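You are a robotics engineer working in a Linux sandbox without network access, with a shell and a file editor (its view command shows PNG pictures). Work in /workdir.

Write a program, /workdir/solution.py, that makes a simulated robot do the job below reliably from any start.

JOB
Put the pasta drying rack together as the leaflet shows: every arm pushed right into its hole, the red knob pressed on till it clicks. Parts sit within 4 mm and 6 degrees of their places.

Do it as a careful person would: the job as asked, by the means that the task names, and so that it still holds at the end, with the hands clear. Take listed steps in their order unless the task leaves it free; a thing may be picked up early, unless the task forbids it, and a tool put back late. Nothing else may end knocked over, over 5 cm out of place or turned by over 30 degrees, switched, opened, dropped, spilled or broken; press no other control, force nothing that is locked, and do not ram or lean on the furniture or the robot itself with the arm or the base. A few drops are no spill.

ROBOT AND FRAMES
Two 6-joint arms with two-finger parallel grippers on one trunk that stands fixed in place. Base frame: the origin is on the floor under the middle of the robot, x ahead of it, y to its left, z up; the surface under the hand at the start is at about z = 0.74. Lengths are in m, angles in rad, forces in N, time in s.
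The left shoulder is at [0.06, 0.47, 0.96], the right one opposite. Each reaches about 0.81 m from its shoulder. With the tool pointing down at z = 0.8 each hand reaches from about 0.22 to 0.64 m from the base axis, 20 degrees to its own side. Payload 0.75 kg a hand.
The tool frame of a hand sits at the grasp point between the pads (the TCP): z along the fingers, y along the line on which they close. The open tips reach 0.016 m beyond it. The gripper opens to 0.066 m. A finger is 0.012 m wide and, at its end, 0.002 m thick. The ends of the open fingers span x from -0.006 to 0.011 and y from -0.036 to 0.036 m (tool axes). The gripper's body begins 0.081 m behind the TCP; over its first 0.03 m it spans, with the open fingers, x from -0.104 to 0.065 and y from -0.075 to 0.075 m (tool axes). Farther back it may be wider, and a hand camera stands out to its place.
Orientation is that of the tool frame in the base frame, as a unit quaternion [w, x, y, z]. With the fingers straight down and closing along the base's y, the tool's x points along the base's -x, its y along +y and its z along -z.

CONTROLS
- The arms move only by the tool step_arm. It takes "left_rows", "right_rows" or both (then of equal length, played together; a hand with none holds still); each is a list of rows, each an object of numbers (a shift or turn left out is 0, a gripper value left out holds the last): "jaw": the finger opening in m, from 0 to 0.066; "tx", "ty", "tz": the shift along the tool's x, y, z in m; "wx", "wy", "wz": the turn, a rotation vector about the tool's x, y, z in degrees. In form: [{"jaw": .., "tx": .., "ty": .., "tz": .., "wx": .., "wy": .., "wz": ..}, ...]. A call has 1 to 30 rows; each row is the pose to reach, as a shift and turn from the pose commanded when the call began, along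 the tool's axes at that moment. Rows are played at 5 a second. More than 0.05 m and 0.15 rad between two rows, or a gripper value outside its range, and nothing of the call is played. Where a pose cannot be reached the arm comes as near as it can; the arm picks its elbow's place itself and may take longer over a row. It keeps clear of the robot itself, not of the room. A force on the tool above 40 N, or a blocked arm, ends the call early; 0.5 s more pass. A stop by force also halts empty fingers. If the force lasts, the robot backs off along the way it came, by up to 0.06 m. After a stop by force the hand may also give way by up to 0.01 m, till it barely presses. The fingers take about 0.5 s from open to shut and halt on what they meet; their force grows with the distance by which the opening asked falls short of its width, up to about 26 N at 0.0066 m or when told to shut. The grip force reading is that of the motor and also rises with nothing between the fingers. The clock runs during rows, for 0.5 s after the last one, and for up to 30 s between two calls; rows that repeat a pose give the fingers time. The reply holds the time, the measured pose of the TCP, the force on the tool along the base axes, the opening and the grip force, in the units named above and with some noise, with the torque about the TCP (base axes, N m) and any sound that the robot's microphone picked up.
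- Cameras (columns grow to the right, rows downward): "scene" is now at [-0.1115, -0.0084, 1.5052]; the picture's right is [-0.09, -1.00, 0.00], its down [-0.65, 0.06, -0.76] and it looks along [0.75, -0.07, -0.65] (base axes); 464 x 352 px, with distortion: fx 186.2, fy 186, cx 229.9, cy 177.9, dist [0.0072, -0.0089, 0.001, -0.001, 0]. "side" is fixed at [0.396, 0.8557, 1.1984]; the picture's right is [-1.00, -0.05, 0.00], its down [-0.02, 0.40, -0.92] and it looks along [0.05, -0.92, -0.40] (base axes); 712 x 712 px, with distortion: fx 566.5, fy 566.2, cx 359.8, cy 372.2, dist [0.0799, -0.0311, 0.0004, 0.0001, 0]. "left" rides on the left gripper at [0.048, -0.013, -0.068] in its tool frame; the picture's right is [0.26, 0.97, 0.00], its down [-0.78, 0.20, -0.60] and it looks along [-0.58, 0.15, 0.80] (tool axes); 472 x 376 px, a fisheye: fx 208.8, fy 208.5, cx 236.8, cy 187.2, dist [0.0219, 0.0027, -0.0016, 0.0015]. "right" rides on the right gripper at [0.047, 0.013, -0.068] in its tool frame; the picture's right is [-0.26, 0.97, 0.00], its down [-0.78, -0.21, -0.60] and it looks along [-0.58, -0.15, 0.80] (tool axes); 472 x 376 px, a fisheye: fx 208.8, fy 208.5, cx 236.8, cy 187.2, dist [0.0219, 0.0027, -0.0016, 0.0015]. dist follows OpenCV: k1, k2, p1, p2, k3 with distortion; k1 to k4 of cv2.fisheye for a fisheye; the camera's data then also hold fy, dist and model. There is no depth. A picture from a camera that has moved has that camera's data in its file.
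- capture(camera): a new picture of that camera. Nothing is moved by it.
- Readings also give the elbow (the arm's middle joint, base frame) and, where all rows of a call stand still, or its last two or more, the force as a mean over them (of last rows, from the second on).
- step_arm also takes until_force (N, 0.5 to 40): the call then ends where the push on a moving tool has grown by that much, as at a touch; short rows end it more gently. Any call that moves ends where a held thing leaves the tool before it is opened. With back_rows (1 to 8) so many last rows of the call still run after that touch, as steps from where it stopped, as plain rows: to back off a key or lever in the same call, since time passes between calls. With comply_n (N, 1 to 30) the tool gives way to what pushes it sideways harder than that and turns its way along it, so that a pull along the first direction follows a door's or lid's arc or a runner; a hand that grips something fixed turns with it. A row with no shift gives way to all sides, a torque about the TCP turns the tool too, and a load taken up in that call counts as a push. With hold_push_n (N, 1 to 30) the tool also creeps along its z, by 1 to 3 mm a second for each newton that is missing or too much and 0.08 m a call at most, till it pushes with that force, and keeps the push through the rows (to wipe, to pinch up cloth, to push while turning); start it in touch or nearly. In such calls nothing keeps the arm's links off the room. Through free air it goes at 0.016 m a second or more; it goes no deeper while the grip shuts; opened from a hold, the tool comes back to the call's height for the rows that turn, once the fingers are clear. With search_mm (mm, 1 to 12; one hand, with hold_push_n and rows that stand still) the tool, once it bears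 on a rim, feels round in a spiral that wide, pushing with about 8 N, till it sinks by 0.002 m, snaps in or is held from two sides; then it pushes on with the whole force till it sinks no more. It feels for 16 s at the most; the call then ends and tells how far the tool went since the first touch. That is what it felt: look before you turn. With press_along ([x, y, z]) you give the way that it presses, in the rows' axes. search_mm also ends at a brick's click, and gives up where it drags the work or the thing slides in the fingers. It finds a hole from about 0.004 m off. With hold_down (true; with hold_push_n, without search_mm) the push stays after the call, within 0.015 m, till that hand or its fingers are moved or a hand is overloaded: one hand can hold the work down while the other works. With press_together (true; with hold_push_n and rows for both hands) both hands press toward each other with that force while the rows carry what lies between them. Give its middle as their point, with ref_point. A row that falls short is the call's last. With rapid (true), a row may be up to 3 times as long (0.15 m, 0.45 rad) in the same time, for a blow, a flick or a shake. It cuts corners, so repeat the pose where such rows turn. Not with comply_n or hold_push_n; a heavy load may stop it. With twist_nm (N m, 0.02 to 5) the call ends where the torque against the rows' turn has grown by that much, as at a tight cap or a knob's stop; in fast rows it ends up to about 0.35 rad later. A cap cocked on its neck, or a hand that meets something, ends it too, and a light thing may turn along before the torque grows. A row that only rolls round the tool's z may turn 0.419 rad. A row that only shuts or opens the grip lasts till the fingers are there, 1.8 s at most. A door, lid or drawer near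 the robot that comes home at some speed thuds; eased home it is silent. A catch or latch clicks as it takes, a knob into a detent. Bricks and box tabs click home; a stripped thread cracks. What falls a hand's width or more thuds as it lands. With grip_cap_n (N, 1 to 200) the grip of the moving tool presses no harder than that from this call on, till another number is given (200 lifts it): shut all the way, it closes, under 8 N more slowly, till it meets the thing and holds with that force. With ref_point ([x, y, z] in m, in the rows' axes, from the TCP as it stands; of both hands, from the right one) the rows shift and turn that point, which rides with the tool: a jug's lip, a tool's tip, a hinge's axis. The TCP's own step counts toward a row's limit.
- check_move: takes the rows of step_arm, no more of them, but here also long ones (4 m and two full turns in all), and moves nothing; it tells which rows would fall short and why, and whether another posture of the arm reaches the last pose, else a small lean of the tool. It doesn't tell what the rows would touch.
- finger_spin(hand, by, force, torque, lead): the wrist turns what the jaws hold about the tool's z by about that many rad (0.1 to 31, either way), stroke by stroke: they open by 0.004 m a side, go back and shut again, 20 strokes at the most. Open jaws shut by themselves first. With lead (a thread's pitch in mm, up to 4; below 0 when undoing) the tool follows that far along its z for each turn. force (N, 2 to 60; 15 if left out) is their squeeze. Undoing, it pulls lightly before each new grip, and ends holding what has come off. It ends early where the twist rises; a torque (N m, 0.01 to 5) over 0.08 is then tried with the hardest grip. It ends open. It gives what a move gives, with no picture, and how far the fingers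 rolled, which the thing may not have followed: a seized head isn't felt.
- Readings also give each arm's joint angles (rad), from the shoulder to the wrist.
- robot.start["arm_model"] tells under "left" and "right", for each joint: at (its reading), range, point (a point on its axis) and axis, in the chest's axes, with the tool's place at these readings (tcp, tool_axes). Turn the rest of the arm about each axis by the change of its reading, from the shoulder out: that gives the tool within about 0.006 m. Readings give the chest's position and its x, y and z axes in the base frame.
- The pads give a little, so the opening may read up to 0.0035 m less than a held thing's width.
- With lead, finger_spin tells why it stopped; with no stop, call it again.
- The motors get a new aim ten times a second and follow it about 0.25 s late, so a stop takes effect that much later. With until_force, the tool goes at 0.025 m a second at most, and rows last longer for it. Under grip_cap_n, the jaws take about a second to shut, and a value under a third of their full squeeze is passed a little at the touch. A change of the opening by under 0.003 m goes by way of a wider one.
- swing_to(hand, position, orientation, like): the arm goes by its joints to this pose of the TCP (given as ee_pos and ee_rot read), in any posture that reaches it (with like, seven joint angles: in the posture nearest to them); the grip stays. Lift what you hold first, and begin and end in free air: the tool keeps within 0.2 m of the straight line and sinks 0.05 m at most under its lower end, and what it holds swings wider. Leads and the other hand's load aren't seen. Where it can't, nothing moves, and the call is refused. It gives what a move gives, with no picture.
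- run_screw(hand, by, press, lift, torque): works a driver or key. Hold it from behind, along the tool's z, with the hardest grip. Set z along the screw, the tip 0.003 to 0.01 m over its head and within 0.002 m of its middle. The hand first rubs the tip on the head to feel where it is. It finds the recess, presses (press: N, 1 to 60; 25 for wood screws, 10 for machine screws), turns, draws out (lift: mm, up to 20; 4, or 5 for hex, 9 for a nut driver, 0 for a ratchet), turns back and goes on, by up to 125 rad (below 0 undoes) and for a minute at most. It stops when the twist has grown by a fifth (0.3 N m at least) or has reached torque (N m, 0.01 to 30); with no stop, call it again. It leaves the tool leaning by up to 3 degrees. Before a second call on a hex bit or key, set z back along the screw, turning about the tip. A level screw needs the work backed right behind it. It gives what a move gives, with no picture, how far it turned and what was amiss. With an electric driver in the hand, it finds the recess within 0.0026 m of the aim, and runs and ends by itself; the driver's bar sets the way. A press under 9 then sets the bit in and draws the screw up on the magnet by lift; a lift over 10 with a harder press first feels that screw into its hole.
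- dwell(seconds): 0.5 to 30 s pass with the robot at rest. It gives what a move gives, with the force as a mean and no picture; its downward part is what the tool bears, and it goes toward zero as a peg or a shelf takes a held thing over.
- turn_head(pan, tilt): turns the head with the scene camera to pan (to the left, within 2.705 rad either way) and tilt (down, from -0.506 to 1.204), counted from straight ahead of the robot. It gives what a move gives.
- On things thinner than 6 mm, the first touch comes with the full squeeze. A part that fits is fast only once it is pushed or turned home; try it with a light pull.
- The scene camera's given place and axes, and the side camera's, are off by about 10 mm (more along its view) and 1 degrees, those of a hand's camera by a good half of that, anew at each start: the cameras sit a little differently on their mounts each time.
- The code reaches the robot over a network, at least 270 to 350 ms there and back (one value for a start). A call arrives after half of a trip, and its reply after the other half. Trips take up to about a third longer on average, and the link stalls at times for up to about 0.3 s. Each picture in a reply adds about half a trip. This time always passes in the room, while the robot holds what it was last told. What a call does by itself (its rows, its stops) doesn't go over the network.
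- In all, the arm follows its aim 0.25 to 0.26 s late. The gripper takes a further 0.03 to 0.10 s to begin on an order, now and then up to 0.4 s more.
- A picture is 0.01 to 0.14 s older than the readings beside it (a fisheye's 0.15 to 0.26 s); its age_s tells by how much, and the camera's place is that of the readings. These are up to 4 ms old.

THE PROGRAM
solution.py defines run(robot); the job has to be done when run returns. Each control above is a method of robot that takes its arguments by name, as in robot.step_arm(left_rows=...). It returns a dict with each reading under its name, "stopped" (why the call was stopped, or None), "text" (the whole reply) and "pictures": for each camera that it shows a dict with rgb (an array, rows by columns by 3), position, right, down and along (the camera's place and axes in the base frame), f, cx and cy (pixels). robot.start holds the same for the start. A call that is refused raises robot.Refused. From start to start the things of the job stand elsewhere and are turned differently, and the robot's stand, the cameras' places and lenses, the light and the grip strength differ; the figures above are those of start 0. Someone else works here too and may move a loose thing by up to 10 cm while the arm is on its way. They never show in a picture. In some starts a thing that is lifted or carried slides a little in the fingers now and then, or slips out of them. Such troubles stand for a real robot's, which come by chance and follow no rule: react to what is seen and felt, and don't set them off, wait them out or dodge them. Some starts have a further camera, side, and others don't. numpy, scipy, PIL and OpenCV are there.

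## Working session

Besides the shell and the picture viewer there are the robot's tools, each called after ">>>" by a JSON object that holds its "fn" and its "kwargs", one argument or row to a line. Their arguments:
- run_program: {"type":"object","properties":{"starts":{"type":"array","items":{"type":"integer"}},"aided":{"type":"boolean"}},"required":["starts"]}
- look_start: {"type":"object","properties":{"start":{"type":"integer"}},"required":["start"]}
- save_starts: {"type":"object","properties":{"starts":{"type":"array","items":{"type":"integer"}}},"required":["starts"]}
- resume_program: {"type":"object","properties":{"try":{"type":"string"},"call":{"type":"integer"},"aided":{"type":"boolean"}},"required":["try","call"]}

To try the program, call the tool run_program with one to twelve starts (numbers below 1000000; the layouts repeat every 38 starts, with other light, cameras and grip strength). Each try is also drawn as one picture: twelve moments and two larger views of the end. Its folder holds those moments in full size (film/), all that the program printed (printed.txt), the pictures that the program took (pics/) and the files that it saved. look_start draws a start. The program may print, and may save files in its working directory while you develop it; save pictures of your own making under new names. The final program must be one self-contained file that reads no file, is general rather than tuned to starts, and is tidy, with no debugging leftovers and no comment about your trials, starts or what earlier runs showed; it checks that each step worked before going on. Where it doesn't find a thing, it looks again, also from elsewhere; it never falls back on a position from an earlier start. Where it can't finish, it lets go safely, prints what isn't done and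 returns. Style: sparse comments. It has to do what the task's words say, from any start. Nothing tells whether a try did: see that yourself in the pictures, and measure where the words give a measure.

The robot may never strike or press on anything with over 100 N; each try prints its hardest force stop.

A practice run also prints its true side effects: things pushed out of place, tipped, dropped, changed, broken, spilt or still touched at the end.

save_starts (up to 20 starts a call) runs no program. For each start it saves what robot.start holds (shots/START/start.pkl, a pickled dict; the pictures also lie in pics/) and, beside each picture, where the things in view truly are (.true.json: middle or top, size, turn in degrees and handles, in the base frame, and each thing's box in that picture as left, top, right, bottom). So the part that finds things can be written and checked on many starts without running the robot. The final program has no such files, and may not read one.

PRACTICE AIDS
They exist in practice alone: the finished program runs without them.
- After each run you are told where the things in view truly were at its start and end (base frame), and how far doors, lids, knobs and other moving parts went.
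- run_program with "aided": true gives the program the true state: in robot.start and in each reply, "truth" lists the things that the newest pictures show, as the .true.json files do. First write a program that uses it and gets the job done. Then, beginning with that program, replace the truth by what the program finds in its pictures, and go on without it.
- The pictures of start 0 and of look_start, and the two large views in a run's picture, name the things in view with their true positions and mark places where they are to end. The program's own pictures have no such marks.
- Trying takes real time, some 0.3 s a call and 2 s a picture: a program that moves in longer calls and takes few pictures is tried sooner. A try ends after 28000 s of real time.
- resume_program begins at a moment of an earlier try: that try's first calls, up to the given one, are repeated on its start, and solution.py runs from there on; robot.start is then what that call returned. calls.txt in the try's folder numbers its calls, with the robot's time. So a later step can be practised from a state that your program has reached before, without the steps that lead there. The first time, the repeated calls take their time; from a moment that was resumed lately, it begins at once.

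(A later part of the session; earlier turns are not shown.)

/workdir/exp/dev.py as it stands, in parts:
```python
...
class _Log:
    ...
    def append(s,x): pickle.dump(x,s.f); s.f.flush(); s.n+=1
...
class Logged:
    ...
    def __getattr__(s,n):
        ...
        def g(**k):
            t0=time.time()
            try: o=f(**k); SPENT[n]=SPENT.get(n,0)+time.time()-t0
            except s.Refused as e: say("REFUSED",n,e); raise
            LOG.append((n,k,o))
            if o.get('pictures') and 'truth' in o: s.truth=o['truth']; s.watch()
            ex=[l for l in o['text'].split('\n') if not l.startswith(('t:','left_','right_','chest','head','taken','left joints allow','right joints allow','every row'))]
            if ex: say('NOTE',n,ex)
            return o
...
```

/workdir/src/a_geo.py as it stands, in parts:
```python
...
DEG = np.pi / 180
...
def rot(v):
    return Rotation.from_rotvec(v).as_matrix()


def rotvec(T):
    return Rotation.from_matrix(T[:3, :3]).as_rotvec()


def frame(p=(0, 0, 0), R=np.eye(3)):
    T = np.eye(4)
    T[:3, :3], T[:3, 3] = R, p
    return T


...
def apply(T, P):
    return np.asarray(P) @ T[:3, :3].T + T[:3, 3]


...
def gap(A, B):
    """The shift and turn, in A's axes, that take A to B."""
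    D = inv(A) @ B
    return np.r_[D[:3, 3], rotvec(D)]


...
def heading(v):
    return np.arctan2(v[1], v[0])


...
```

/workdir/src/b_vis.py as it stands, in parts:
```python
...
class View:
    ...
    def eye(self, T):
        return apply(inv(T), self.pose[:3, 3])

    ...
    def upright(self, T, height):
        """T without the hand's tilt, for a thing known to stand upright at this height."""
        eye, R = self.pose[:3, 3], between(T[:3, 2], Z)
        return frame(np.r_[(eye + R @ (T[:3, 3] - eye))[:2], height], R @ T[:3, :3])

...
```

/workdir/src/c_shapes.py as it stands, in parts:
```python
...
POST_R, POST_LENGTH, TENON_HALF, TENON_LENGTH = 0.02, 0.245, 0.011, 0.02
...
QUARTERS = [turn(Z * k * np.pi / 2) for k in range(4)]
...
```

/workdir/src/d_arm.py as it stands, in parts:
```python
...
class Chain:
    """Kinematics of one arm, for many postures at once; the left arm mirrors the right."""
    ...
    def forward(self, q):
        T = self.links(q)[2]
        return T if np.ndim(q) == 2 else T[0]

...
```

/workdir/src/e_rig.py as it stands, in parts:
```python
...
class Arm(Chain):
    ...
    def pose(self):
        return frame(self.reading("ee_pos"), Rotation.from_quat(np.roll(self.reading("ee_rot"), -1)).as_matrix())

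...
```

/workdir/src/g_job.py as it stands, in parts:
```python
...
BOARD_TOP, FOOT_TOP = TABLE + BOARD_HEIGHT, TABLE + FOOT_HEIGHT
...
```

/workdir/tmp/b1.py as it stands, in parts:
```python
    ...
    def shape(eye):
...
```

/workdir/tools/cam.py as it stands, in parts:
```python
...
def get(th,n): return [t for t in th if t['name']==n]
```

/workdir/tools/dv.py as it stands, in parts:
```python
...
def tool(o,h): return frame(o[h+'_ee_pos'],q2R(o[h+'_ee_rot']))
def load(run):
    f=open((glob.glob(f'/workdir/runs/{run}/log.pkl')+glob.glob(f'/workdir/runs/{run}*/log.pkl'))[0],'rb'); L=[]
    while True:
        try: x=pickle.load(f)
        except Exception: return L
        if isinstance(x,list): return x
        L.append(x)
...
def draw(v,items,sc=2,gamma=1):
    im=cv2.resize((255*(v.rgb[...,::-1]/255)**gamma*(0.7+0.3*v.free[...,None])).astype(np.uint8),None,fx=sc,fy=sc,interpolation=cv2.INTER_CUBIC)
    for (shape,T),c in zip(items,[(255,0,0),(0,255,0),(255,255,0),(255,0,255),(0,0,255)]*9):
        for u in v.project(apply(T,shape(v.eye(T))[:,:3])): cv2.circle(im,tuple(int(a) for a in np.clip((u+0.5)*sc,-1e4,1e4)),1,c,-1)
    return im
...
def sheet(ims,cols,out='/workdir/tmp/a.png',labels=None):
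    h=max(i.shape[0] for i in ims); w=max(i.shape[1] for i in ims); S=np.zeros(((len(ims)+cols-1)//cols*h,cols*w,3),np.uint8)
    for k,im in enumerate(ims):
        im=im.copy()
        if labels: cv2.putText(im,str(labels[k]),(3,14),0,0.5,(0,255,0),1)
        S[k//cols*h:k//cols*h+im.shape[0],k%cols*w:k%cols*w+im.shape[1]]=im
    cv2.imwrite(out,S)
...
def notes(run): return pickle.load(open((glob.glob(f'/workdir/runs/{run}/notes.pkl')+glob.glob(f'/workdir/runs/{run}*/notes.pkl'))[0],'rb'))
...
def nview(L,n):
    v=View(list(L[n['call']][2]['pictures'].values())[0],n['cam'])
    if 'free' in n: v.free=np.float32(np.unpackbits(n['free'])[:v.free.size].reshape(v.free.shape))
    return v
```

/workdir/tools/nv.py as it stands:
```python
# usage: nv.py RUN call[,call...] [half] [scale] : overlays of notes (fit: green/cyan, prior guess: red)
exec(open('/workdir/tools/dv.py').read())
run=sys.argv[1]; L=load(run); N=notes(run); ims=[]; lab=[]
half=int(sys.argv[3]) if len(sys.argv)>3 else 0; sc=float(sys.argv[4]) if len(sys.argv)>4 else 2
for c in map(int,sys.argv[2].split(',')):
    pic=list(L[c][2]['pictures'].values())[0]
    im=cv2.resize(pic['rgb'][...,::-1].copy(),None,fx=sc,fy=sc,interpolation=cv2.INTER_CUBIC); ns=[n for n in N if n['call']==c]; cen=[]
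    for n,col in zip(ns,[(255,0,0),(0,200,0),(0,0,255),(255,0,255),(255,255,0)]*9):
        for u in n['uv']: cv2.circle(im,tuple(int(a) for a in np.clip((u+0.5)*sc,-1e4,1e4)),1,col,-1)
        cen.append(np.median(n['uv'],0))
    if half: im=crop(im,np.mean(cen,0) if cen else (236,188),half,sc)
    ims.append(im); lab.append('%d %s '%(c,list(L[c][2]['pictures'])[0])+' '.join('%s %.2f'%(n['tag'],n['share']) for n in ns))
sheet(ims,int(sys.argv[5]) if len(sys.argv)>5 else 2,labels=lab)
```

```bash
cd /workdir; tail -22 runs/038_start13/dev.txt | cut -c1-200; grep -n "" runs/038_start23/dev.txt | sed -n '25,75p' | cut -c1-200
```

```text
 103    see rack 0.68 27 [ 2.9 -4.7  3.1 -5.8 -1.2 28.5]
 103 Traceback (most recent call last):
  File "solution.py", line 1565, in run
    try: main(Logged(robot))
         ~~~~^^^^^^^^^^^^^^^
  File "solution.py", line 1581, in main
    w,site,seen,hole=j.bring(arm,lambda:[(0,j.rack@HOLES[i])],see,80*DEG,8*DEG,0.15)
                     ~~~~~~~^^^^^^^^^^^^^^^^^^^^^^^^^^^^^^^^^^^^^^^^^^^^^^^^^^^^^^^^
  File "solution.py", line 1309, in bring
    site, seen = see(watcher)
                 ~~~^^^^^^^^^
  File "solution.py", line 1576, in see
    seen=j.see_rack(w); return j.rack,seen
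  File "solution.py", line 1183, in see_rack
    fit = locate(view, self.rack_shape, self.rack, view.doubt(self.rack, 0.008, yaw), "rack", True)
  File "solution.py", line 1545, in locate
    return _loc(V,shape,T,cov,what,wide)
  File "solution.py", line 938, in locate
    raise Unseen(f"the {what} wasn't seen where it should be")
<run_path>.Unseen: the rack wasn't seen where it should be

 103 END real=124 {'step_arm': 46, 'swing_to': 31, 'turn_head': 0, 'capture': 29}
25:  62       creep [ 0.8 -0.5 -4.6]
26:  63       creep [ 1.1 -1.9 -2.1]
27:  64       creep [ 1.3 -1.5 -1.1]
28:  65       creep [ 1.3 -1.4 -1. ]
29:  66       creep [-0.7  0.7  0.8]
30:  67       creep [-2.6  1.   0.9]
31:  68       creep [-6.3  2.1  1.5]
32:  69    progress [1. 0.] [([0.418, -0.068, 0.885], 126.0, 2)] [2]
33:  71      cmp 0.68 0.76 [ 3.7 -1.  -8.1  0.7  0.7 -0.1] sd [1.4 2.1 1.7 0.7 0.5] read [ 0.4 -2.  -8.   0.6 -0.2]
34:  73      cmp 0.67 0.71 [ -0.7  -0.3 -13.    0.1  -0.1  -0.2] sd [1.5 2.1 1.6 0.7 0.6] read [ -1.3   0.  -12.6   0.1  -0. ]
35:  74       creep [  0.1   1.2 -12.5]
36:  75       creep [  0.3   0.8 -10.5]
37:  76       creep [ 0.5  1.6 -7.4]
38:  77       creep [-0.8 -1.2 -2.5]
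39:  78       creep [ 1.8  1.9 -5.4]
40:  79       creep [ 0.6  0.1 -3.2]
41:  80       creep [ 1.   2.  -2.6]
42:  81       creep [-0.2 -0.2  2.2]
43:  82       creep [ 0.1 -0.4  4.3]
44:  83    progress [5.  0.1] [([0.414, -0.07, 0.881], 127.0, 2)] [2]
45:  85    progress [10.9 -0. ] [([0.414, -0.07, 0.875], 127.0, 2)] [2]
46:  87    progress [16.7  0. ] [([0.414, -0.07, 0.869], 127.0, 2)] [2]
47:  89    progress [18.1  0.1] [([0.414, -0.07, 0.868], 127.0, 2)] [2]
48:  94    see post 0.74 0 [0.1 0.3 1.1 0.6 0.8 0.5]
49:  94 HOLE 3 /workdir/runs/038_start23
50: 100 SURVEY t=143 real=140 foot [ 0.404 -0.076] [([0.415, -0.066, 0.753], 37.0, 0)] {'arm': 8, 'knob': 1, 'post': 0} {}
51: 100 TURN -79 126 [([0.415, -0.066, 0.867], 127.0, 0)]
52: 102    see rack 0.81 2 [14.2  1.6  5.7  1.1 -3.5  2.6]
53: 104    see post 0.80 0 [-2.5 -3.9  1.7 -0.3 -0.2 -0.1]
54: 109   gripped right post 0.0384 [-0.   0.   0.9  0.1  0.2 -0.4]
55: 116 MOVED rack foot [ 0.415 -0.066  0.753] [ 0.401 -0.049  0.753] 0
56: 116 MOVED rack post [ 0.415 -0.066  0.867] [ 0.401 -0.049  0.867] 0
57: 116    see rack 0.82 3 [-16.8  14.8 -10.9   1.7   3.1  10.6]
58: 116   turned [ 0.4153 -0.0658] 60 [([0.401, -0.049, 0.867], 63.0, 0)] [([0.401, -0.049, 0.753], -27.0, 0)]
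59: 123    see arm 0.93 1 [  0.7 -17.2   4.1   1.4  -0.   -1.3]
60: 125    see arm 0.92 0 [ 0.5  1.9 -0.   0.3 -0.4  0.4]
61: 133   gripped left arm 0.0086 [-1.3 -0.  -1.2 -0.1 -0.4  0.1]
62: 135    see held arm 0.77 0 [-1.5 -0.7 -0.3 -0.  -0.7  0. ]
63: 139    see rack 0.84 1 [ -6.6 -18.7  -1.6  -0.5   0.8  -2.5]
64: 141    see rack 0.83 0 [-2.8 -1.5 -2.  -0.7  0.8  0.1]
65: 145    see held arm 0.79 0 [-1.4  0.1 -0.  -0.1  1.  -0. ]
66: 146    see arm 0.79 11 [-7.4 18.  36.3 -0.1 -1.   0. ]
67: 146      cmp 0.84 0.79 [-8.3 19.9  0.8 -0.1  0.2  0. ] sd [ 2.7 13.4  0.8  4.   1.5] read [ -0.7   1.7 -35.9   0.    1.2]
68: 146      cmp 0.92 0.79 [-6.1 27.6 -1.4  5.   0.3  0. ] sd [3.1 0.8 2.7 1.  2.2] read [ -0.7   1.7 -35.9   0.    1.2]
69: 149      cmp 0.82 0.84 [  0.2  -3.2 -16.5  -0.4  -1.5   0. ] sd [2.6 9.7 0.7 2.1 1. ] read [ -1.2  -2.6 -14.9  -0.2  -0.3]
70: 149      cmp 0.79 0.90 [ -0.3  -4.1 -16.9  -1.   -1.    0. ] sd [2.9 0.7 2.5 1.  1.4] read [ -1.2  -2.6 -14.9  -0.2  -0.3]
71: 152      cmp 0.80 0.94 [ -0.9   0.4 -13.5  -0.   -0.1   0. ] sd [2.6 9.9 0.6 2.1 1. ] read [ -1.1   0.1 -14.   -0.1  -0.3]
72: 152      cmp 0.79 0.88 [ -1.9   0.2 -14.5   0.3   0.    0. ] sd [2.8 0.7 2.4 0.9 1.4] read [ -1.1   0.1 -14.   -0.1  -0.3]
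73: 153       creep [ 0.6  0.1 -9.8]
74: 154       creep [ 0.2  0.7 -5.1]
75: 155       creep [ 0.8  0.4 -3.8]
```

```bash
cd /workdir; sed -i "s/'every row'))/'every row','stops so far'))/" exp/dev.py; python - <<'EOF'
exec(open('/workdir/tools/dv.py').read())
L=load('038_start23'); N=notes('038_start23')
for n in N:
    if 100<n['call']<150 and n['tag'] in('rack','hole','post'):
        v=nview(L,n); U=v.upright(n['T'],FOOT_TOP-TENON_LENGTH); print(n['call'],list(L[n['call']][2]['pictures'])[0],n['tag'],n['T'][:3,3],'tilt',n['T'][:2,2]/DEG,'up',U[:2,3],'%.0f'%(heading(U[:,0])/DEG),'eye',v.pose[:3,3])
for i in range(135,148):
    n,k,o=L[i]
    if 'left_ee_pos' in o: print(i,n,o['left_ee_pos'],o['left_joint angles'],o['left_wrist_force'],o['right_ee_pos'],o['right_joint angles'])
    else: print(i,n,[ (t['name'],t['centre'],t['yaw']) for t in o['truth'] if t['centre'][2]>.8 and t['name']!='pasta rack leaflet'])
EOF
python tools/nv.py 038_start23 116,139,141,146 0 1.5 2
```

```text
102 right rack [ 0.4033 -0.0593  0.7517] tilt [ 3.0338 -2.0625] up [ 0.4205 -0.071 ] 129 eye [ 0.4119 -0.1921  1.0735]
104 right post [ 0.408  -0.0589  0.7532] tilt [ 2.8784 -2.4103] up [ 0.4223 -0.0709] 129 eye [ 0.421  -0.1761  1.0351]
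106 right post [ 0.4089 -0.0593  0.7529] tilt [ 3.0291 -2.451 ] up [ 0.4231 -0.0708] 129 eye [ 0.4212 -0.1644  1.0188]
116 right rack [ 0.3983 -0.0741  0.7351] tilt [3.1902 1.5581] up [ 0.4153 -0.0658] 60 eye [ 0.3026 -0.0861  1.0433]
139 right rack [ 0.4282 -0.0809  0.7444] tilt [-0.0074  0.9741] up [ 0.4282 -0.0774] 58 eye [ 0.2202 -0.0897  0.9486]
141 right rack [ 0.428  -0.0806  0.744 ] tilt [-0.1189  1.0518] up [ 0.4275 -0.0768] 58 eye [ 0.2353 -0.0939  0.9482]
146 right hole [ 0.4275 -0.0804  0.7442] tilt [0.0011 1.0529] up [ 0.4275 -0.0767] 58 eye [ 0.2359 -0.0927  0.949 ]
145 left hole [ 0.4042 -0.0458  0.7393] tilt [-2.5286 -1.495 ] up [ 0.3938 -0.0519] 63 eye [0.4142 0.0414 0.977 ]
149 right hole [ 0.4274 -0.0804  0.7441] tilt [0.0879 1.0583] up [ 0.4277 -0.0766] 58 eye [ 0.2361 -0.0924  0.9491]
148 left hole [ 0.4032 -0.0473  0.7415] tilt [-2.4014 -1.1123] up [ 0.3937 -0.0517] 62 eye [0.3742 0.0474 0.9692]
135 capture [('rack post', [0.401, -0.049, 0.867], 63.0), ('drying arm', [0.313, 0.21, 0.838], -84.0)]
136 swing_to [0.3138, 0.2179, 0.8343] [0.951, 0.578, 0.0, 1.644, -0.307, 1.475, -0.426] [1.4, -2.9, -6.8] [0.3722, -0.3041, 1.0746] [0.808, -0.389, 0.0, 2.133, -0.77, 0.925, 1.332]
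137 swing_to [0.3139, 0.2177, 0.8346] [0.951, 0.578, 0.0, 1.644, -0.307, 1.475, -0.426] [2.4, -3.7, -6.4] [0.3724, -0.192, 1.0289] [1.061, -0.108, 0.0, 2.119, -1.18, 0.838, 1.723]
138 swing_to [0.3141, 0.2178, 0.8351] [0.951, 0.576, 0.0, 1.644, -0.307, 1.475, -0.426] [1.6, -2.5, -5.7] [0.3057, -0.0669, 0.9589] [1.318, 0.173, 0.0, 2.105, -1.599, 0.752, 2.121]
139 capture [('rack post', [0.401, -0.049, 0.867], 63.0), ('drying arm', [0.313, 0.209, 0.839], -84.0)]
140 swing_to [0.3142, 0.2176, 0.8355] [0.949, 0.576, 0.0, 1.644, -0.307, 1.475, -0.426] [2.1, -3.1, -5.5] [0.3216, -0.0745, 0.9585] [1.283, 0.183, 0.0, 2.093, -1.595, 0.764, 2.115]
141 capture [('rack post', [0.401, -0.049, 0.867], 63.0), ('drying arm', [0.313, 0.209, 0.839], -84.0)]
142 swing_to [0.3138, 0.2179, 0.8942] [0.951, 0.471, 0.0, 1.599, -0.307, 1.621, -0.475] [0.8, -1.5, -6.5] [0.3218, -0.0741, 0.9588] [1.283, 0.185, 0.0, 2.091, -1.593, 0.766, 2.115]
143 swing_to [0.3314, 0.1205, 0.8628] [0.864, 0.463, 0.0, 1.597, 0.113, 1.134, 0.873] [10.1, -11.1, -3.6] [0.3218, -0.0737, 0.9593] [1.283, 0.185, 0.0, 2.089, -1.593, 0.766, 2.114]
144 swing_to [0.4031, 0.0422, 0.8997] [0.785, 0.454, 0.0, 1.595, 0.518, 0.648, 2.227] [11.3, -10.5, -4.8] [0.322, -0.0735, 0.9595] [1.283, 0.185, 0.0, 2.087, -1.593, 0.766, 2.114]
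145 capture [('rack post', [0.401, -0.049, 0.867], 63.0), ('drying arm', [0.403, 0.054, 0.906], 103.0)]
146 capture [('rack post', [0.401, -0.049, 0.867], 63.0), ('drying arm', [0.403, 0.054, 0.906], 103.0)]
147 step_arm [0.3616, 0.0451, 0.8924] [0.862, 0.365, 0.0, 1.782, 0.539, 0.483, 2.332] [-7.0, 8.4, -0.1] [0.3222, -0.0733, 0.9597] [1.283, 0.187, 0.0, 2.087, -1.593, 0.766, 2.114]
```

View /workdir/tmp/a.png

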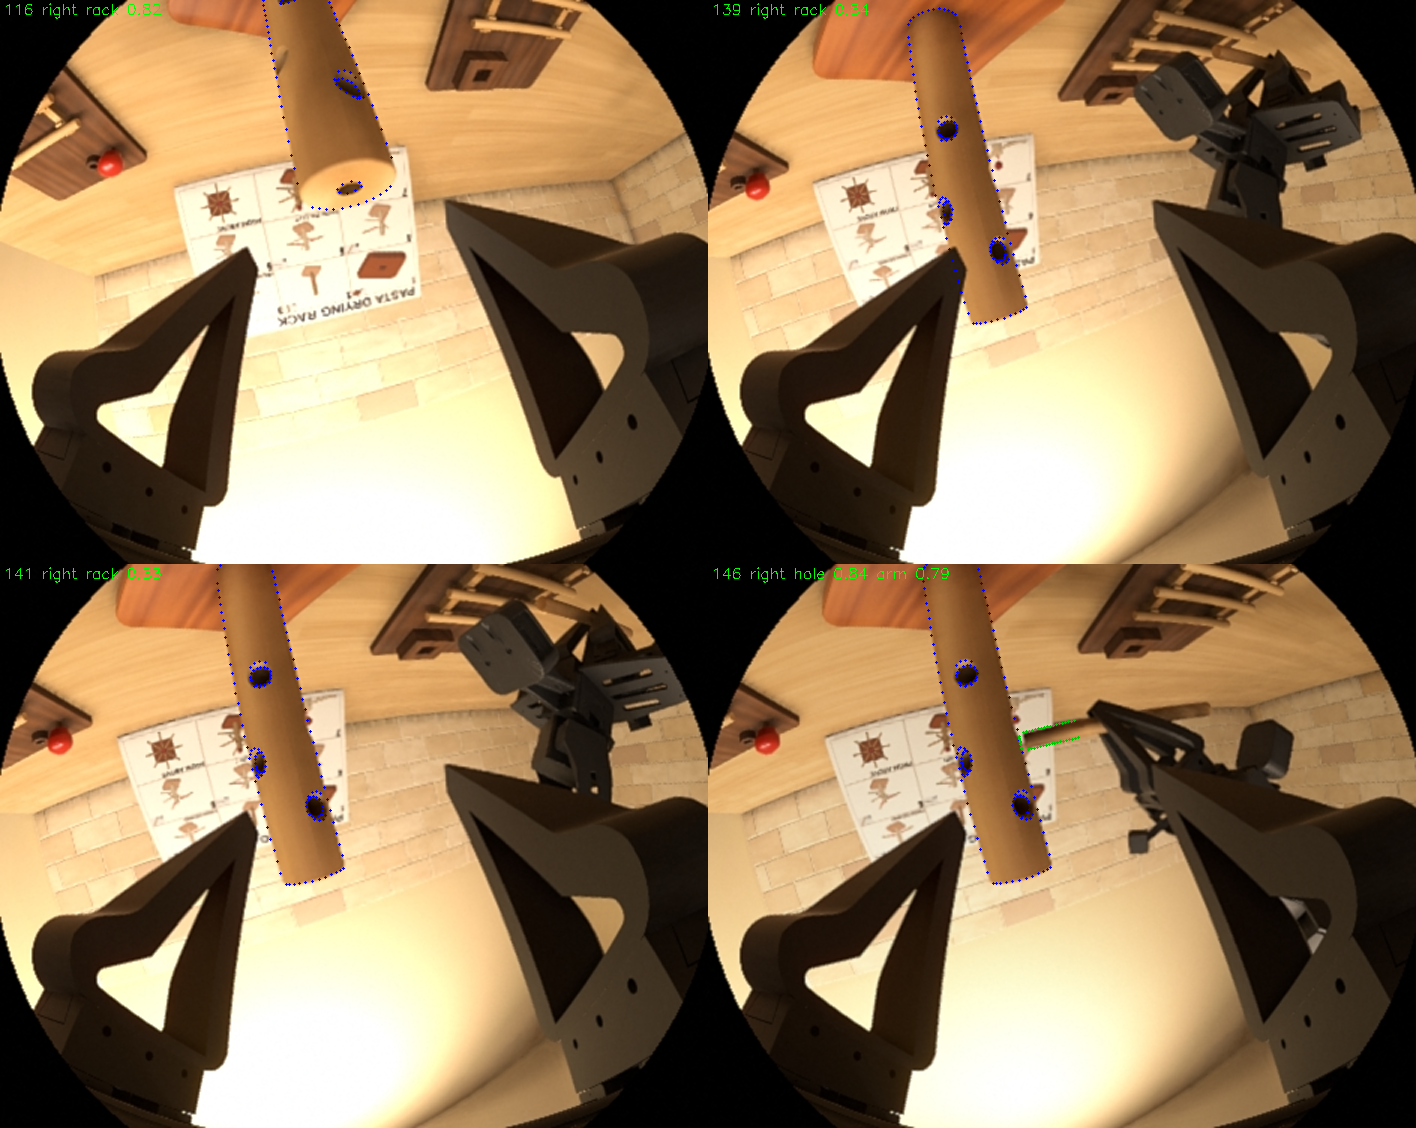

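```bash
cd /workdir; cat > tools/herr.py <<'EOF'
exec(open('/workdir/tools/dv.py').read())
import os
def samples(run):
    L=load(run); N=notes(run); out=[]; last=None; st=[]
    for l in L:
        if 'left_ee_pos' in l[2]: last=l[2]
        st.append(last)
    for n in N:
        if n['tag'] not in('rack','foot','post') or n['share']<0.65: continue
        o=L[n['call']][2]; side=list(o['pictures'])[0]; name='rack foot' if n['tag']=='foot' else 'rack post'
        t=[t for t in o['truth'] if t['name']==name]
        if not t or t[0]['tilt']>0: continue
        t=t[0]; c=np.array(t['centre'])
        if name=='rack post' and c[2]>0.8685: continue
        W=frame(c+Z*(0.013 if n['tag']=='foot' else -0.1215),rot(Z*t['yaw']*DEG))
        if n['tag']=='foot': W=min((W@Q for Q in QUARTERS),key=lambda W:norm(gap(W,n['T'])[3:]))
        D=W@inv(n['T'])
        if norm(rotvec(D))>0.25: continue
        tcp=tool(st[n['call']],side); q=np.delete(st[n['call']][side+'_joint angles'],2)
        P=apply(W,Z*(0 if n['tag']=='foot' else .17)); 
        out.append(dict(side=side,call=n['call'],q=q,tcp=tcp,D=D,dp=apply(D,tcp[:3,3])-tcp[:3,3],dr=rotvec(D),dobj=P-apply(inv(D),P),tag=n['tag'],cam=n['cam'],T=n['T'],W=W))
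    return out
if __name__=='__main__':
    S={os.path.basename(r):samples(os.path.basename(r)) for r in sorted(glob.glob('/workdir/runs/03[678]_start*')) if os.path.exists(r+'/notes.pkl')}
    pickle.dump(S,open('/workdir/tmp/herr.pkl','wb'))
    for r,ss in S.items():
        print(r,*['%s n%d tcp %.0f/%.0f obj %.0f/%.0f rot %.1f/%.1f |'%(side,len(x),*np.percentile([norm(s['dp'])*1e3 for s in x],[50,100]),*np.percentile([norm(s['dobj'])*1e3 for s in x],[50,100]),*np.percentile([norm(s['dr'])/DEG for s in x],[50,100])) for side in('left','right') for x in [[s for s in ss if s['side']==side]] if x])
    for r in ('038_start23','036_start30'):
        for s in sorted(S[r],key=lambda s:s['side'])[::1 if r[2]=='8' else 3]: print(r,s['side'][0],s['call'],s['tag'],s['q'].round(2),(s['dp']*1e3).round(),(s['dr']/DEG).round(1))
EOF
python tools/herr.py
```

```text
036_start30 left n19 tcp 3/8 obj 2/4 rot 2.1/4.9 | right n31 tcp 4/10 obj 4/10 rot 2.9/4.0 |
036_start5
037_start1 right n1 tcp 8/8 obj 14/14 rot 2.0/2.0 |
037_start12 left n7 tcp 15/22 obj 16/26 rot 2.6/4.3 | right n12 tcp 5/11 obj 6/16 rot 2.7/3.7 |
037_start15 left n22 tcp 8/18 obj 6/18 rot 2.7/3.1 | right n11 tcp 11/22 obj 10/24 rot 2.1/3.1 |
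037_start18 left n14 tcp 5/7 obj 7/11 rot 3.9/5.0 | right n7 tcp 7/15 obj 12/17 rot 2.0/2.3 |
037_start3 left n13 tcp 10/21 obj 9/28 rot 3.2/4.4 | right n5 tcp 8/10 obj 13/16 rot 3.0/3.0 |
037_start5 left n6 tcp 14/14 obj 17/20 rot 4.6/4.7 | right n13 tcp 4/11 obj 5/13 rot 1.4/1.7 |
037_start7 left n10 tcp 6/10 obj 5/11 rot 1.3/1.8 | right n7 tcp 4/6 obj 6/8 rot 3.7/5.0 |
037_start9 left n18 tcp 3/6 obj 4/9 rot 1.7/2.8 | right n7 tcp 3/5 obj 7/7 rot 2.7/3.0 |
038_start0 left n11 tcp 5/6 obj 4/5 rot 1.1/1.9 | right n8 tcp 11/12 obj 12/19 rot 3.9/4.1 |
038_start13 left n5 tcp 4/10 obj 10/13 rot 4.2/5.0 | right n5 tcp 6/14 obj 10/17 rot 7.6/8.0 |
038_start15 left n15 tcp 8/11 obj 6/10 rot 2.7/3.2 | right n16 tcp 20/21 obj 23/24 rot 2.4/3.0 |
038_start19 left n11 tcp 12/13 obj 22/23 rot 5.2/6.1 | right n8 tcp 2/5 obj 3/5 rot 1.5/2.1 |
038_start2 left n4 tcp 17/18 obj 16/18 rot 6.1/6.4 | right n11 tcp 20/29 obj 22/34 rot 3.9/4.6 |
038_start23 left n3 tcp 8/8 obj 9/9 rot 2.3/2.4 | right n10 tcp 16/32 obj 16/40 rot 4.4/5.5 |
038_start29 left n18 tcp 14/25 obj 12/28 rot 3.5/4.2 | right n7 tcp 12/22 obj 11/23 rot 5.4/5.8 |
038_start30 left n3 tcp 1/2 obj 1/2 rot 2.1/2.5 | right n15 tcp 6/7 obj 8/9 rot 2.9/3.2 |
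038_start36 left n11 tcp 6/10 obj 10/12 rot 1.6/3.1 | right n3 tcp 4/5 obj 6/6 rot 1.3/1.3 |
038_start4 left n9 tcp 6/7 obj 8/11 rot 1.6/3.9 | right n4 tcp 4/5 obj 10/12 rot 4.4/4.9 |
038_start23 l 40 foot [ 0.65  1.03  0.7   0.63  1.33 -1.5 ] [0. 4. 6.] [-1.7  0.6  1.4]
038_start23 l 50 foot [ 0.68  0.93  0.89  0.64  1.23 -1.53] [-0.  4.  7.] [-1.7  0.6  1.6]
038_start23 l 94 post [ 0.68  0.94  0.88  0.65  1.24 -1.54] [2. 2. 6.] [-1.   0.5  0.5]
038_start23 r 14 foot [ 0.83 -0.06  1.96 -0.01  0.88  0.  ] [-7.  6.  6.] [ 0.6 -4.5  1.1]
038_start23 r 20 post [ 0.73  0.46  1.37 -0.79  0.26  0.86] [-21.  19.   8.] [ 0.6 -2.1  4.4]
038_start23 r 23 post [ 0.54  0.76  1.14  0.83  0.23 -0.89] [-14.   8.   4.] [-1.3 -2.9 -0.2]
038_start23 r 25 post [ 0.56  0.91  0.88  0.75  0.35 -0.79] [-13.   8.   3.] [-1.2 -2.9 -0.7]
038_start23 r 102 rack [ 0.57  0.28  1.39  0.66  1.21 -1.28] [-5.  4. -4.] [-2.1 -3.  -2. ]
038_start23 r 104 post [ 0.57  0.37  1.39  0.75  1.18 -1.37] [-7.  4. -6.] [-2.5 -2.8 -1.9]
038_start23 r 106 post [ 0.59  0.41  1.38  0.76  1.15 -1.38] [-7.  4. -7.] [-2.5 -3.  -1.6]
038_start23 r 116 rack [ 1.05  0.19  1.63 -0.64  0.85  1.13] [-13.  16.   9.] [ 1.6 -3.2  2.9]
038_start23 r 139 rack [ 1.32  0.17  2.1  -1.6   0.75  2.12] [-28.  17.   1.] [1.  0.1 5.4]
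038_start23 r 141 rack [ 1.28  0.18  2.09 -1.6   0.76  2.12] [-26.  18.   2.] [1.  0.2 5.3]
036_start30 l 14 post [ 0.91  0.49  0.93 -0.61  1.76  1.57] [1. 1. 3.] [-0.8 -0.2  2.2]
036_start30 l 182 rack [0.68 0.34 1.84 0.71 0.53 1.99] [-3. -2.  3.] [1.6 1.5 2.2]
036_start30 l 263 rack [ 0.64  0.35  1.3   0.58  1.07 -1.04] [-2. -5.  1.] [3.3 0.6 1.6]
036_start30 l 276 rack [ 1.08  0.34  1.42 -0.62  0.91  1.  ] [-0. -1.  2.] [-0.4  0.2  1.8]
036_start30 l 401 rack [ 1.33  0.38  1.78 -1.42  0.86  1.96] [-1. -7.  3.] [-1.5  0.2  4.6]
036_start30 l 424 rack [ 1.1   0.42  1.29 -0.65  1.07  1.14] [-1. -2.  2.] [-0.4 -0.2  3. ]
036_start30 l 619 rack [ 1.12  0.08  1.98 -1.51  0.31  1.68] [-5.  0.  1.] [-1.2 -0.3  1.6]
036_start30 r 42 foot [ 0.69  0.54  1.63  0.75  0.61 -1.28] [-2. -1.  0.] [-0.7 -2.8  0.2]
036_start30 r 78 foot [ 0.7   0.53  1.64  0.73  0.61 -1.26] [-2. -1.  1.] [-0.7 -2.8  0.2]
036_start30 r 125 rack [ 0.76  0.44  1.15  0.47  1.03 -0.79] [-2.  2.  1.] [-0.2 -3.  -0.2]
036_start30 r 138 rack [ 1.01  0.39  1.32 -0.33  0.78  0.58] [-3.  5.  3.] [-1.1 -2.3  1.4]
036_start30 r 191 rack [ 0.96  0.33  1.32 -0.09  0.8   0.15] [-2.  4.  3.] [-1.2 -2.1  1.1]
036_start30 r 204 rack [ 0.8   0.4   1.3   0.41  0.84 -0.55] [-1.  4.  1.] [-1.2 -2.5  0.7]
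036_start30 r 335 rack [ 1.39  0.67  1.34 -1.24  1.08  1.84] [-6.  5.  0.] [-1.8 -1.2  2.2]
036_start30 r 350 post [ 1.02  0.53  1.18 -0.41  0.87  0.73] [-3.  5.  3.] [-1.2 -1.9  1.7]
036_start30 r 446 rack [ 1.31  0.35  1.77 -1.47  0.71  1.89] [-8.  3. -0.] [-1.8 -1.4  2.2]
036_start30 r 569 rack [ 1.33  0.35  1.64 -1.29  0.85  1.74] [-8.  6. -0.] [-1.8 -1.9  1.2]
```

```bash
cd /workdir; cat > tmp/fit.py <<'EOF'
exec(open('/workdir/tools/dv.py').read())
S=pickle.load(open('/workdir/tmp/herr.pkl','rb'))
def jac(ch,q,P):
    T=ch.forward(q); J=np.zeros((6,6))
    for i in range(6):
        D=ch.forward(q+1e-5*np.eye(6)[i])@inv(T); J[:,i]=np.r_[apply(D,P)-P,rotvec(D)]/1e-5
    R=T[:3,:3]; M=np.zeros((6,6)); M[:3,:3]=R; M[3:,3:]=R; M[:3,3:]=np.cross(R.T,P-T[:3,3]).T
    return J,M
def fit(ss,side,mode):
    ch=Chain(side); A=[];b=[]
    for s in ss:
        P=apply(s['T'],Z*(0 if s['tag']=='foot' else .17)); J,M=jac(ch,s['q'],P); q=s['q']
        cols=[J*0.02,M*np.repeat([.002,.01],3)]
        if 'lin' in mode: cols+=[J*(q-[.9,.4,1.5,0,.9,0])*0.02]
        if 'w' in mode: cols+=[J[:,:1]*(q-[.9,.4,1.5,0,.9,0])*0.03]
        if 'g' in mode:
            T=ch.forward(q); tq=np.array([J[:3,i]@Z for i in range(6)]); J2,_=jac(ch,q,apply(T,[.02,0,-.08])); cols+=[J*J2[2]*0.06, J*np.tanh(J2[2]/0.01)*0.01]
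        w=1/np.array([.002,.002,.002,.012,.012,.025]); A.append(np.hstack(cols)*w[:,None]); b.append(np.r_[s['dobj'],s['dr']]*w)
    A_=np.vstack(A); x=np.linalg.solve(A_.T@A_+np.eye(A_.shape[1]),A_.T@np.concatenate(b)); r=np.array([(bb-a@x)/w for a,bb in zip(A,b)])
    return x,r
for run,ss in S.items():
    for side in('left','right'):
        x=[s for s in ss if s['side']==side]
        if len(x)<10: continue
        print(run,side[0],len(x),'raw %.0f'%(1e3*np.sqrt(np.mean([norm(s['dobj'])**2 for s in x]))),end=' | ')
        for mode in((),('lin',),('w',),('g',)):
            p,r=fit(x,side,mode); print(mode,'%.1f %.1f'%(1e3*np.sqrt((r[:,:3]**2).sum(1).mean()),np.sqrt((r[:,3:]**2).sum(1).mean())/DEG),end=' ')
        print((fit(x,side,())[0][:6]*0.02/DEG).round(1))
EOF
python tmp/fit.py
```

```text
036_start30 l 19 raw 3 | () 1.3 1.4 ('lin',) 1.2 1.4 ('w',) 1.1 1.4 ('g',) 1.3 1.4 [ 0.2  0.1 -0.3 -0.7  0.4  1.7]
036_start30 r 31 raw 6 | () 1.0 0.8 ('lin',) 0.9 0.7 ('w',) 0.8 0.8 ('g',) 0.9 0.8 [ 0.5 -0.2  0.3 -0.9 -1.1 -1.1]
037_start12 r 12 raw 9 | () 1.6 0.5 ('lin',) 1.5 0.5 ('w',) 1.5 0.5 ('g',) 1.5 0.5 [-0.7  0.3 -0.4  1.1  1.2  1. ]
037_start15 l 22 raw 9 | () 1.4 0.9 ('lin',) 1.0 1.0 ('w',) 1.1 1.0 ('g',) 1.2 0.9 [-1.2 -0.2  0.   2.3  0.8 -0.2]
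037_start15 r 11 raw 14 | () 1.4 0.8 ('lin',) 1.2 0.8 ('w',) 1.3 0.7 ('g',) 1.2 0.8 [ 1.2 -0.2  0.3 -2.3 -1.7  1.3]
037_start18 l 14 raw 7 | () 1.2 0.7 ('lin',) 0.9 0.6 ('w',) 0.9 0.6 ('g',) 1.2 0.7 [-0.1 -0.7  0.5  1.  -1.2  2. ]
037_start3 l 13 raw 18 | () 2.1 1.0 ('lin',) 1.2 0.9 ('w',) 1.0 0.9 ('g',) 1.5 0.9 [ 1.7 -0.2  0.5 -3.3 -1.6  1.3]
037_start5 r 13 raw 6 | () 1.2 0.4 ('lin',) 1.1 0.4 ('w',) 1.1 0.4 ('g',) 1.1 0.4 [ 0.5  0.2 -0.6 -1.5  0.7  0.5]
037_start7 l 10 raw 6 | () 1.7 1.0 ('lin',) 1.2 1.0 ('w',) 1.5 1.0 ('g',) 1.7 1.0 [-0.7 -0.1  0.1  1.5  0.5 -1.2]
037_start9 l 18 raw 5 | () 1.1 0.5 ('lin',) 0.7 0.5 ('w',) 0.9 0.6 ('g',) 0.8 0.5 [-0.5  0.2 -0.5  1.   0.9  0.1]
038_start0 l 11 raw 4 | () 0.8 0.5 ('lin',) 0.8 0.5 ('w',) 0.7 0.5 ('g',) 0.8 0.5 [ 0.3  0.1 -0.3 -0.4 -0.2  0.9]
038_start15 l 15 raw 7 | () 1.2 0.5 ('lin',) 0.8 0.5 ('w',) 0.9 0.5 ('g',) 1.1 0.5 [-1.2 -0.  -0.2  2.1  1.  -0.2]
038_start15 r 16 raw 18 | () 1.1 0.5 ('lin',) 0.9 0.5 ('w',) 1.1 0.4 ('g',) 1.0 0.5 [ 1.2 -0.1  0.3 -2.3 -1.8  1.3]
038_start19 l 11 raw 20 | () 1.8 0.5 ('lin',) 0.7 0.5 ('w',) 0.7 0.5 ('g',) 1.7 0.5 [ 0.2  0.2 -0.9 -2.1  2.1 -2.6]
038_start2 r 11 raw 23 | () 1.9 0.8 ('lin',) 1.7 0.8 ('w',) 1.8 0.7 ('g',) 1.9 0.8 [-2.2 -0.7  0.7  5.8  0.2 -3.5]
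038_start23 r 10 raw 24 | () 2.6 0.7 ('lin',) 1.8 0.7 ('w',) 1.7 0.7 ('g',) 2.4 0.7 [ 2.  -0.6  1.1 -3.4 -3.2  1.3]
038_start29 l 18 raw 15 | () 1.0 0.6 ('lin',) 0.6 0.6 ('w',) 0.6 0.5 ('g',) 0.9 0.6 [ 1.8  0.2 -0.3 -2.9 -1.5  0.6]
038_start30 r 15 raw 7 | () 1.0 0.6 ('lin',) 0.9 0.6 ('w',) 0.9 0.6 ('g',) 0.9 0.5 [ 0.5 -0.2  0.4 -0.9 -1.2 -1.1]
038_start36 l 11 raw 9 | () 1.3 0.9 ('lin',) 0.8 0.8 ('w',) 0.9 0.9 ('g',) 1.2 0.9 [ 0.1 -0.8  1.   1.  -1.4 -1. ]
```

```bash
cd /workdir; grep -v "stops so far: 1, the hardest at 40 N'\]$" runs/038_start2/dev.txt | sed -n '1,16p' | cut -c1-420; grep -n -E "TURN|turned|see rack|gripped" runs/038_start13/dev.txt | cut -c1-200; python - <<'EOF'
exec(open('/workdir/tools/dv.py').read())
L=load('038_start2')
for i in range(28,40):
    n,k,o=L[i]
    if 'left_ee_pos' in o: print(i,n,k.get('hand'),o['left_ee_pos'],o['left_joint angles'],o['left_wrist_force'],o['right_ee_pos'],o['right_joint angles'],o['right_wrist_force'])
    else: print(i,n)
L=load('038_start13')
for i in range(60,104):
    n,k,o=L[i]
    if n=='step_arm' and len(list(k.values())[0])>20: 
        for j in range(i-1,i+3):
            o=L[j][2]; print(j,L[j][0],*[(o.get(s+'_ee_pos'),o.get(s+'_width'),o.get(s+'_wrist_force'),o.get(s+'_moment')) for s in('left','right')])
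L=load('038_start4')
for i in range(146,152):
    n,k,o=L[i]; print(i,n,o.get('right_width'),o.get('right_grasp_force'),o.get('right_ee_pos'))
EOF
```

```text
   0 STEP prepare ()
  10 STEP register ()
  11 SURVEY t=13 real=11 foot [0.376 0.052] [([0.388, 0.034, 0.753], -103.0, 0)] {'arm': 8, 'knob': 1, 'post': 3} {}
  14    see foot 0.81 3 [-25.8 -18.2  -1.2  -2.4  -1.4  -5.5]
  14 STEP set_post ()
  17 SURVEY t=22 real=18 foot [0.376 0.02 ] [([0.388, 0.034, 0.753], -103.0, 0)] {'arm': 8, 'knob': 1, 'post': 3} {}
  20    see post 0.77 3 [41.2 20.4  7.9  3.4 -1.9  0.3]
  22    see post 0.84 2 [ 1.3  4.6 -6.9 -0.6 -0.4 -0.2]
  27   gripped left post 0.0381 [-0.4  0.  -0.4  0.3 -0.3  0.2]
  29    see held post 0.84 0 [ 1.1 -2.3  0.3 -0.7 -0.2 -0.2]
  32    see foot 0.87 3 [ 17.7   8.4 -16.9  -1.2   3.3   1.1]
  34    see foot 0.85 2 [ -6.9  -3.9 -14.9  -1.6   3.2  -0.2]
  35 NOTE swing_to ['stops so far: 1, the hardest at 40 N', 'stopped (left hand): the force on the tool passed its limit at 40 N (the readings are from after the stop); the commanded pose is now the measured one']
  36 TROUBLE Trouble('the left arm was stopped on its way: stopped (left hand): the force on the tool passed its limit at 40 N (the readings are from after the stop); the commanded pose is now the measured one') [('set_post', 1328), ('bring', 1310), ('travel', 846)]
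  44 SURVEY t=62 real=59 foot [0.368 0.048] [([0.388, 0.034, 0.753], -103.0, 0)] {'arm': 8, 'knob': 1, 'post': 0} {}
  47    see foot 0.85 1 [ -6.   -6.9 -14.   -1.5   2.9   1.1]
9:  30   gripped left post 0.0375 [-0.2  0.  -0.1 -0.3 -0.2  0. ]
34:  69 TURN -58 65 [([0.393, -0.024, 0.867], 59.0, 0)]
35:  72    see rack 0.76 3 [-21.3  -6.4  -5.9   0.7   3.8  -4.9]
37:  79   gripped left post 0.0386 [-0.2  0.   0.6 -0.1 -0.1  0. ]
38:  85    see rack 0.60 3 [-8.6 -4.7  6.5 -2.5  2.  12.7]
39:  85   turned [ 0.391  -0.0145] 15 [([0.387, -0.014, 0.867], 41.0, 0)] [([0.387, -0.014, 0.753], -48.0, 0)]
42:  97   gripped left arm 0.009 [-0.6 -0.  -0.3  0.   0.2  0. ]
44: 103    see rack 0.68 27 [ 2.9 -4.7  3.1 -5.8 -1.2 28.5]
28 step_arm None [0.6523, 0.0311, 1.0142] [0.698, 0.826, 0.0, 0.82, -0.571, 0.431, 0.545] [3.2, -1.7, -8.9] [0.3295, -0.4411, 1.1287] [0.192, -0.656, 0.0, 2.03, -0.126, 1.175, 0.208] [2.3, 0.3, 0.9]
29 capture
30 swing_to right [0.6517, 0.0302, 1.0176] [0.698, 0.824, 0.0, 0.813, -0.55, 0.435, 0.525] [3.5, -2.6, -8.5] [0.3966, -0.2336, 1.0231] [0.487, -0.12, 0.0, 1.939, 0.353, 0.845, -0.565] [-7.0, -3.6, -2.4]
31 swing_to right [0.6518, 0.03, 1.0186] [0.698, 0.822, 0.0, 0.812, -0.55, 0.435, 0.525] [4.5, -3.3, -7.1] [0.3635, -0.0683, 0.8574] [0.78, 0.415, 0.0, 1.848, 0.827, 0.513, -1.33] [-6.8, -5.9, 2.2]
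32 capture
33 swing_to right [0.6519, 0.03, 1.0201] [0.698, 0.82, 0.0, 0.81, -0.55, 0.435, 0.525] [3.4, -3.6, -7.2] [0.36, -0.0413, 0.8568] [0.826, 0.461, 0.0, 1.77, 0.791, 0.515, -1.258] [-7.3, -7.8, 2.4]
34 capture
35 swing_to left [0.633, 0.0382, 1.0343] [0.712, 0.733, 0.0, 0.901, -0.538, 0.482, 0.513] [-12.8, 12.9, -2.4] [0.3596, -0.0415, 0.8565] [0.826, 0.463, 0.0, 1.768, 0.782, 0.52, -1.253] [-4.7, -4.7, -0.8]
36 swing_to left [0.6329, 0.0384, 1.0352] [0.712, 0.733, 0.0, 0.892, -0.525, 0.494, 0.496] [-11.0, 11.4, -5.9] [0.3597, -0.0415, 0.8566] [0.826, 0.463, 0.0, 1.768, 0.782, 0.522, -1.253] [-4.0, -4.3, -0.9]
37 step_arm None [0.608, 0.0474, 1.0772] [0.728, 0.611, 0.0, 0.962, -0.483, 0.559, 0.454] [18.1, -17.1, -0.5] [0.3598, -0.0413, 0.8568] [0.826, 0.463, 0.0, 1.766, 0.782, 0.522, -1.253] [-4.4, -2.4, -0.3]
38 step_arm None [0.6077, 0.0476, 1.0773] [0.728, 0.611, 0.0, 0.962, -0.482, 0.559, 0.454] [17.5, -16.4, -1.2] [0.3599, -0.0412, 0.8569] [0.826, 0.463, 0.0, 1.766, 0.782, 0.522, -1.253] [-3.7, -2.3, -0.5]
39 step_arm None [0.6075, 0.0477, 1.0776] [0.728, 0.609, 0.0, 0.963, -0.482, 0.559, 0.454] [15.2, -15.0, -1.0] [0.3578, -0.0602, 0.9134] [0.801, 0.316, 0.0, 1.785, 0.66, 0.625, -1.126] [2.0, 3.0, -7.4]
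79 step_arm ([0.3928, -0.0254, 0.9793], 0.0386, [-6.9, 14.5, 0.2], [-0.3, 0.02, -0.14]) ([0.3291, -0.439, 1.128], 0.0661, [3.9, 0.8, 2.2], [0.08, -0.09, 0.04])
80 step_arm ([0.3903, -0.0297, 0.9851], 0.0342, [-11.5, 9.1, 1.3], [0.06, -0.31, 0.52]) ([0.3287, -0.4391, 1.1278], 0.0661, [2.8, 0.3, 1.7], [0.04, -0.08, -0.01])
81 step_arm ([0.3906, -0.0301, 0.9853], 0.0339, [5.2, -5.0, -0.5], [0.11, 0.24, -0.03]) ([0.3287, -0.4391, 1.1277], 0.0661, [2.9, 0.4, 1.5], [0.05, -0.08, 0.0])
82 step_arm ([0.3911, -0.0299, 0.9855], 0.047, [4.2, -2.8, 0.0], [0.09, 0.27, -0.16]) ([0.3287, -0.4392, 1.1277], 0.0661, [3.1, 0.0, 0.2], [0.07, -0.08, 0.03])
146 capture None None None
147 step_arm 0.0099 23.8 [0.43, -0.0444, 0.948]
148 step_arm 0.0106 2.4 [0.4306, -0.0433, 0.9478]
149 capture None None None
150 step_arm 0.009 12.7 [0.4345, -0.0366, 0.9476]
151 swing_to 0.009 12.2 [0.435, -0.0374, 0.9473]
```

```bash
cd /workdir; for r in 038_start23 038_start13 038_start0 038_start19; do grep "see held post" runs/$r/dev.txt | tail -1; done; python - <<'EOF'
exec(open('/workdir/tools/dv.py').read())
ims=[];lab=[]
for r in ('038_start23','038_start13','038_start0','038_start19'):
    L=load(r); N=notes(r); n=[n for n in N if n['tag']=='held post'][-1]; v=nview(L,n)
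    ims.append(draw(v,[(post_shape,n['T'])],1.5)); lab.append(r)
sheet(ims,2,labels=lab)
EOF
```

```text
  53    see held post 0.87 2 [-41.4 -11.4   3.9  -3.4  12.4  -0.1]
  38    see held post 0.77 0 [-0.1 -0.  -0.2 -0.   0.  -0.1]
  39    see held post 0.76 0 [ 0.3  1.5 -0.4  0.5 -0.1  0.6]
  33    see held post 0.81 0 [-0.1  0.2 -0.1  0.1  0.  -0. ]
```

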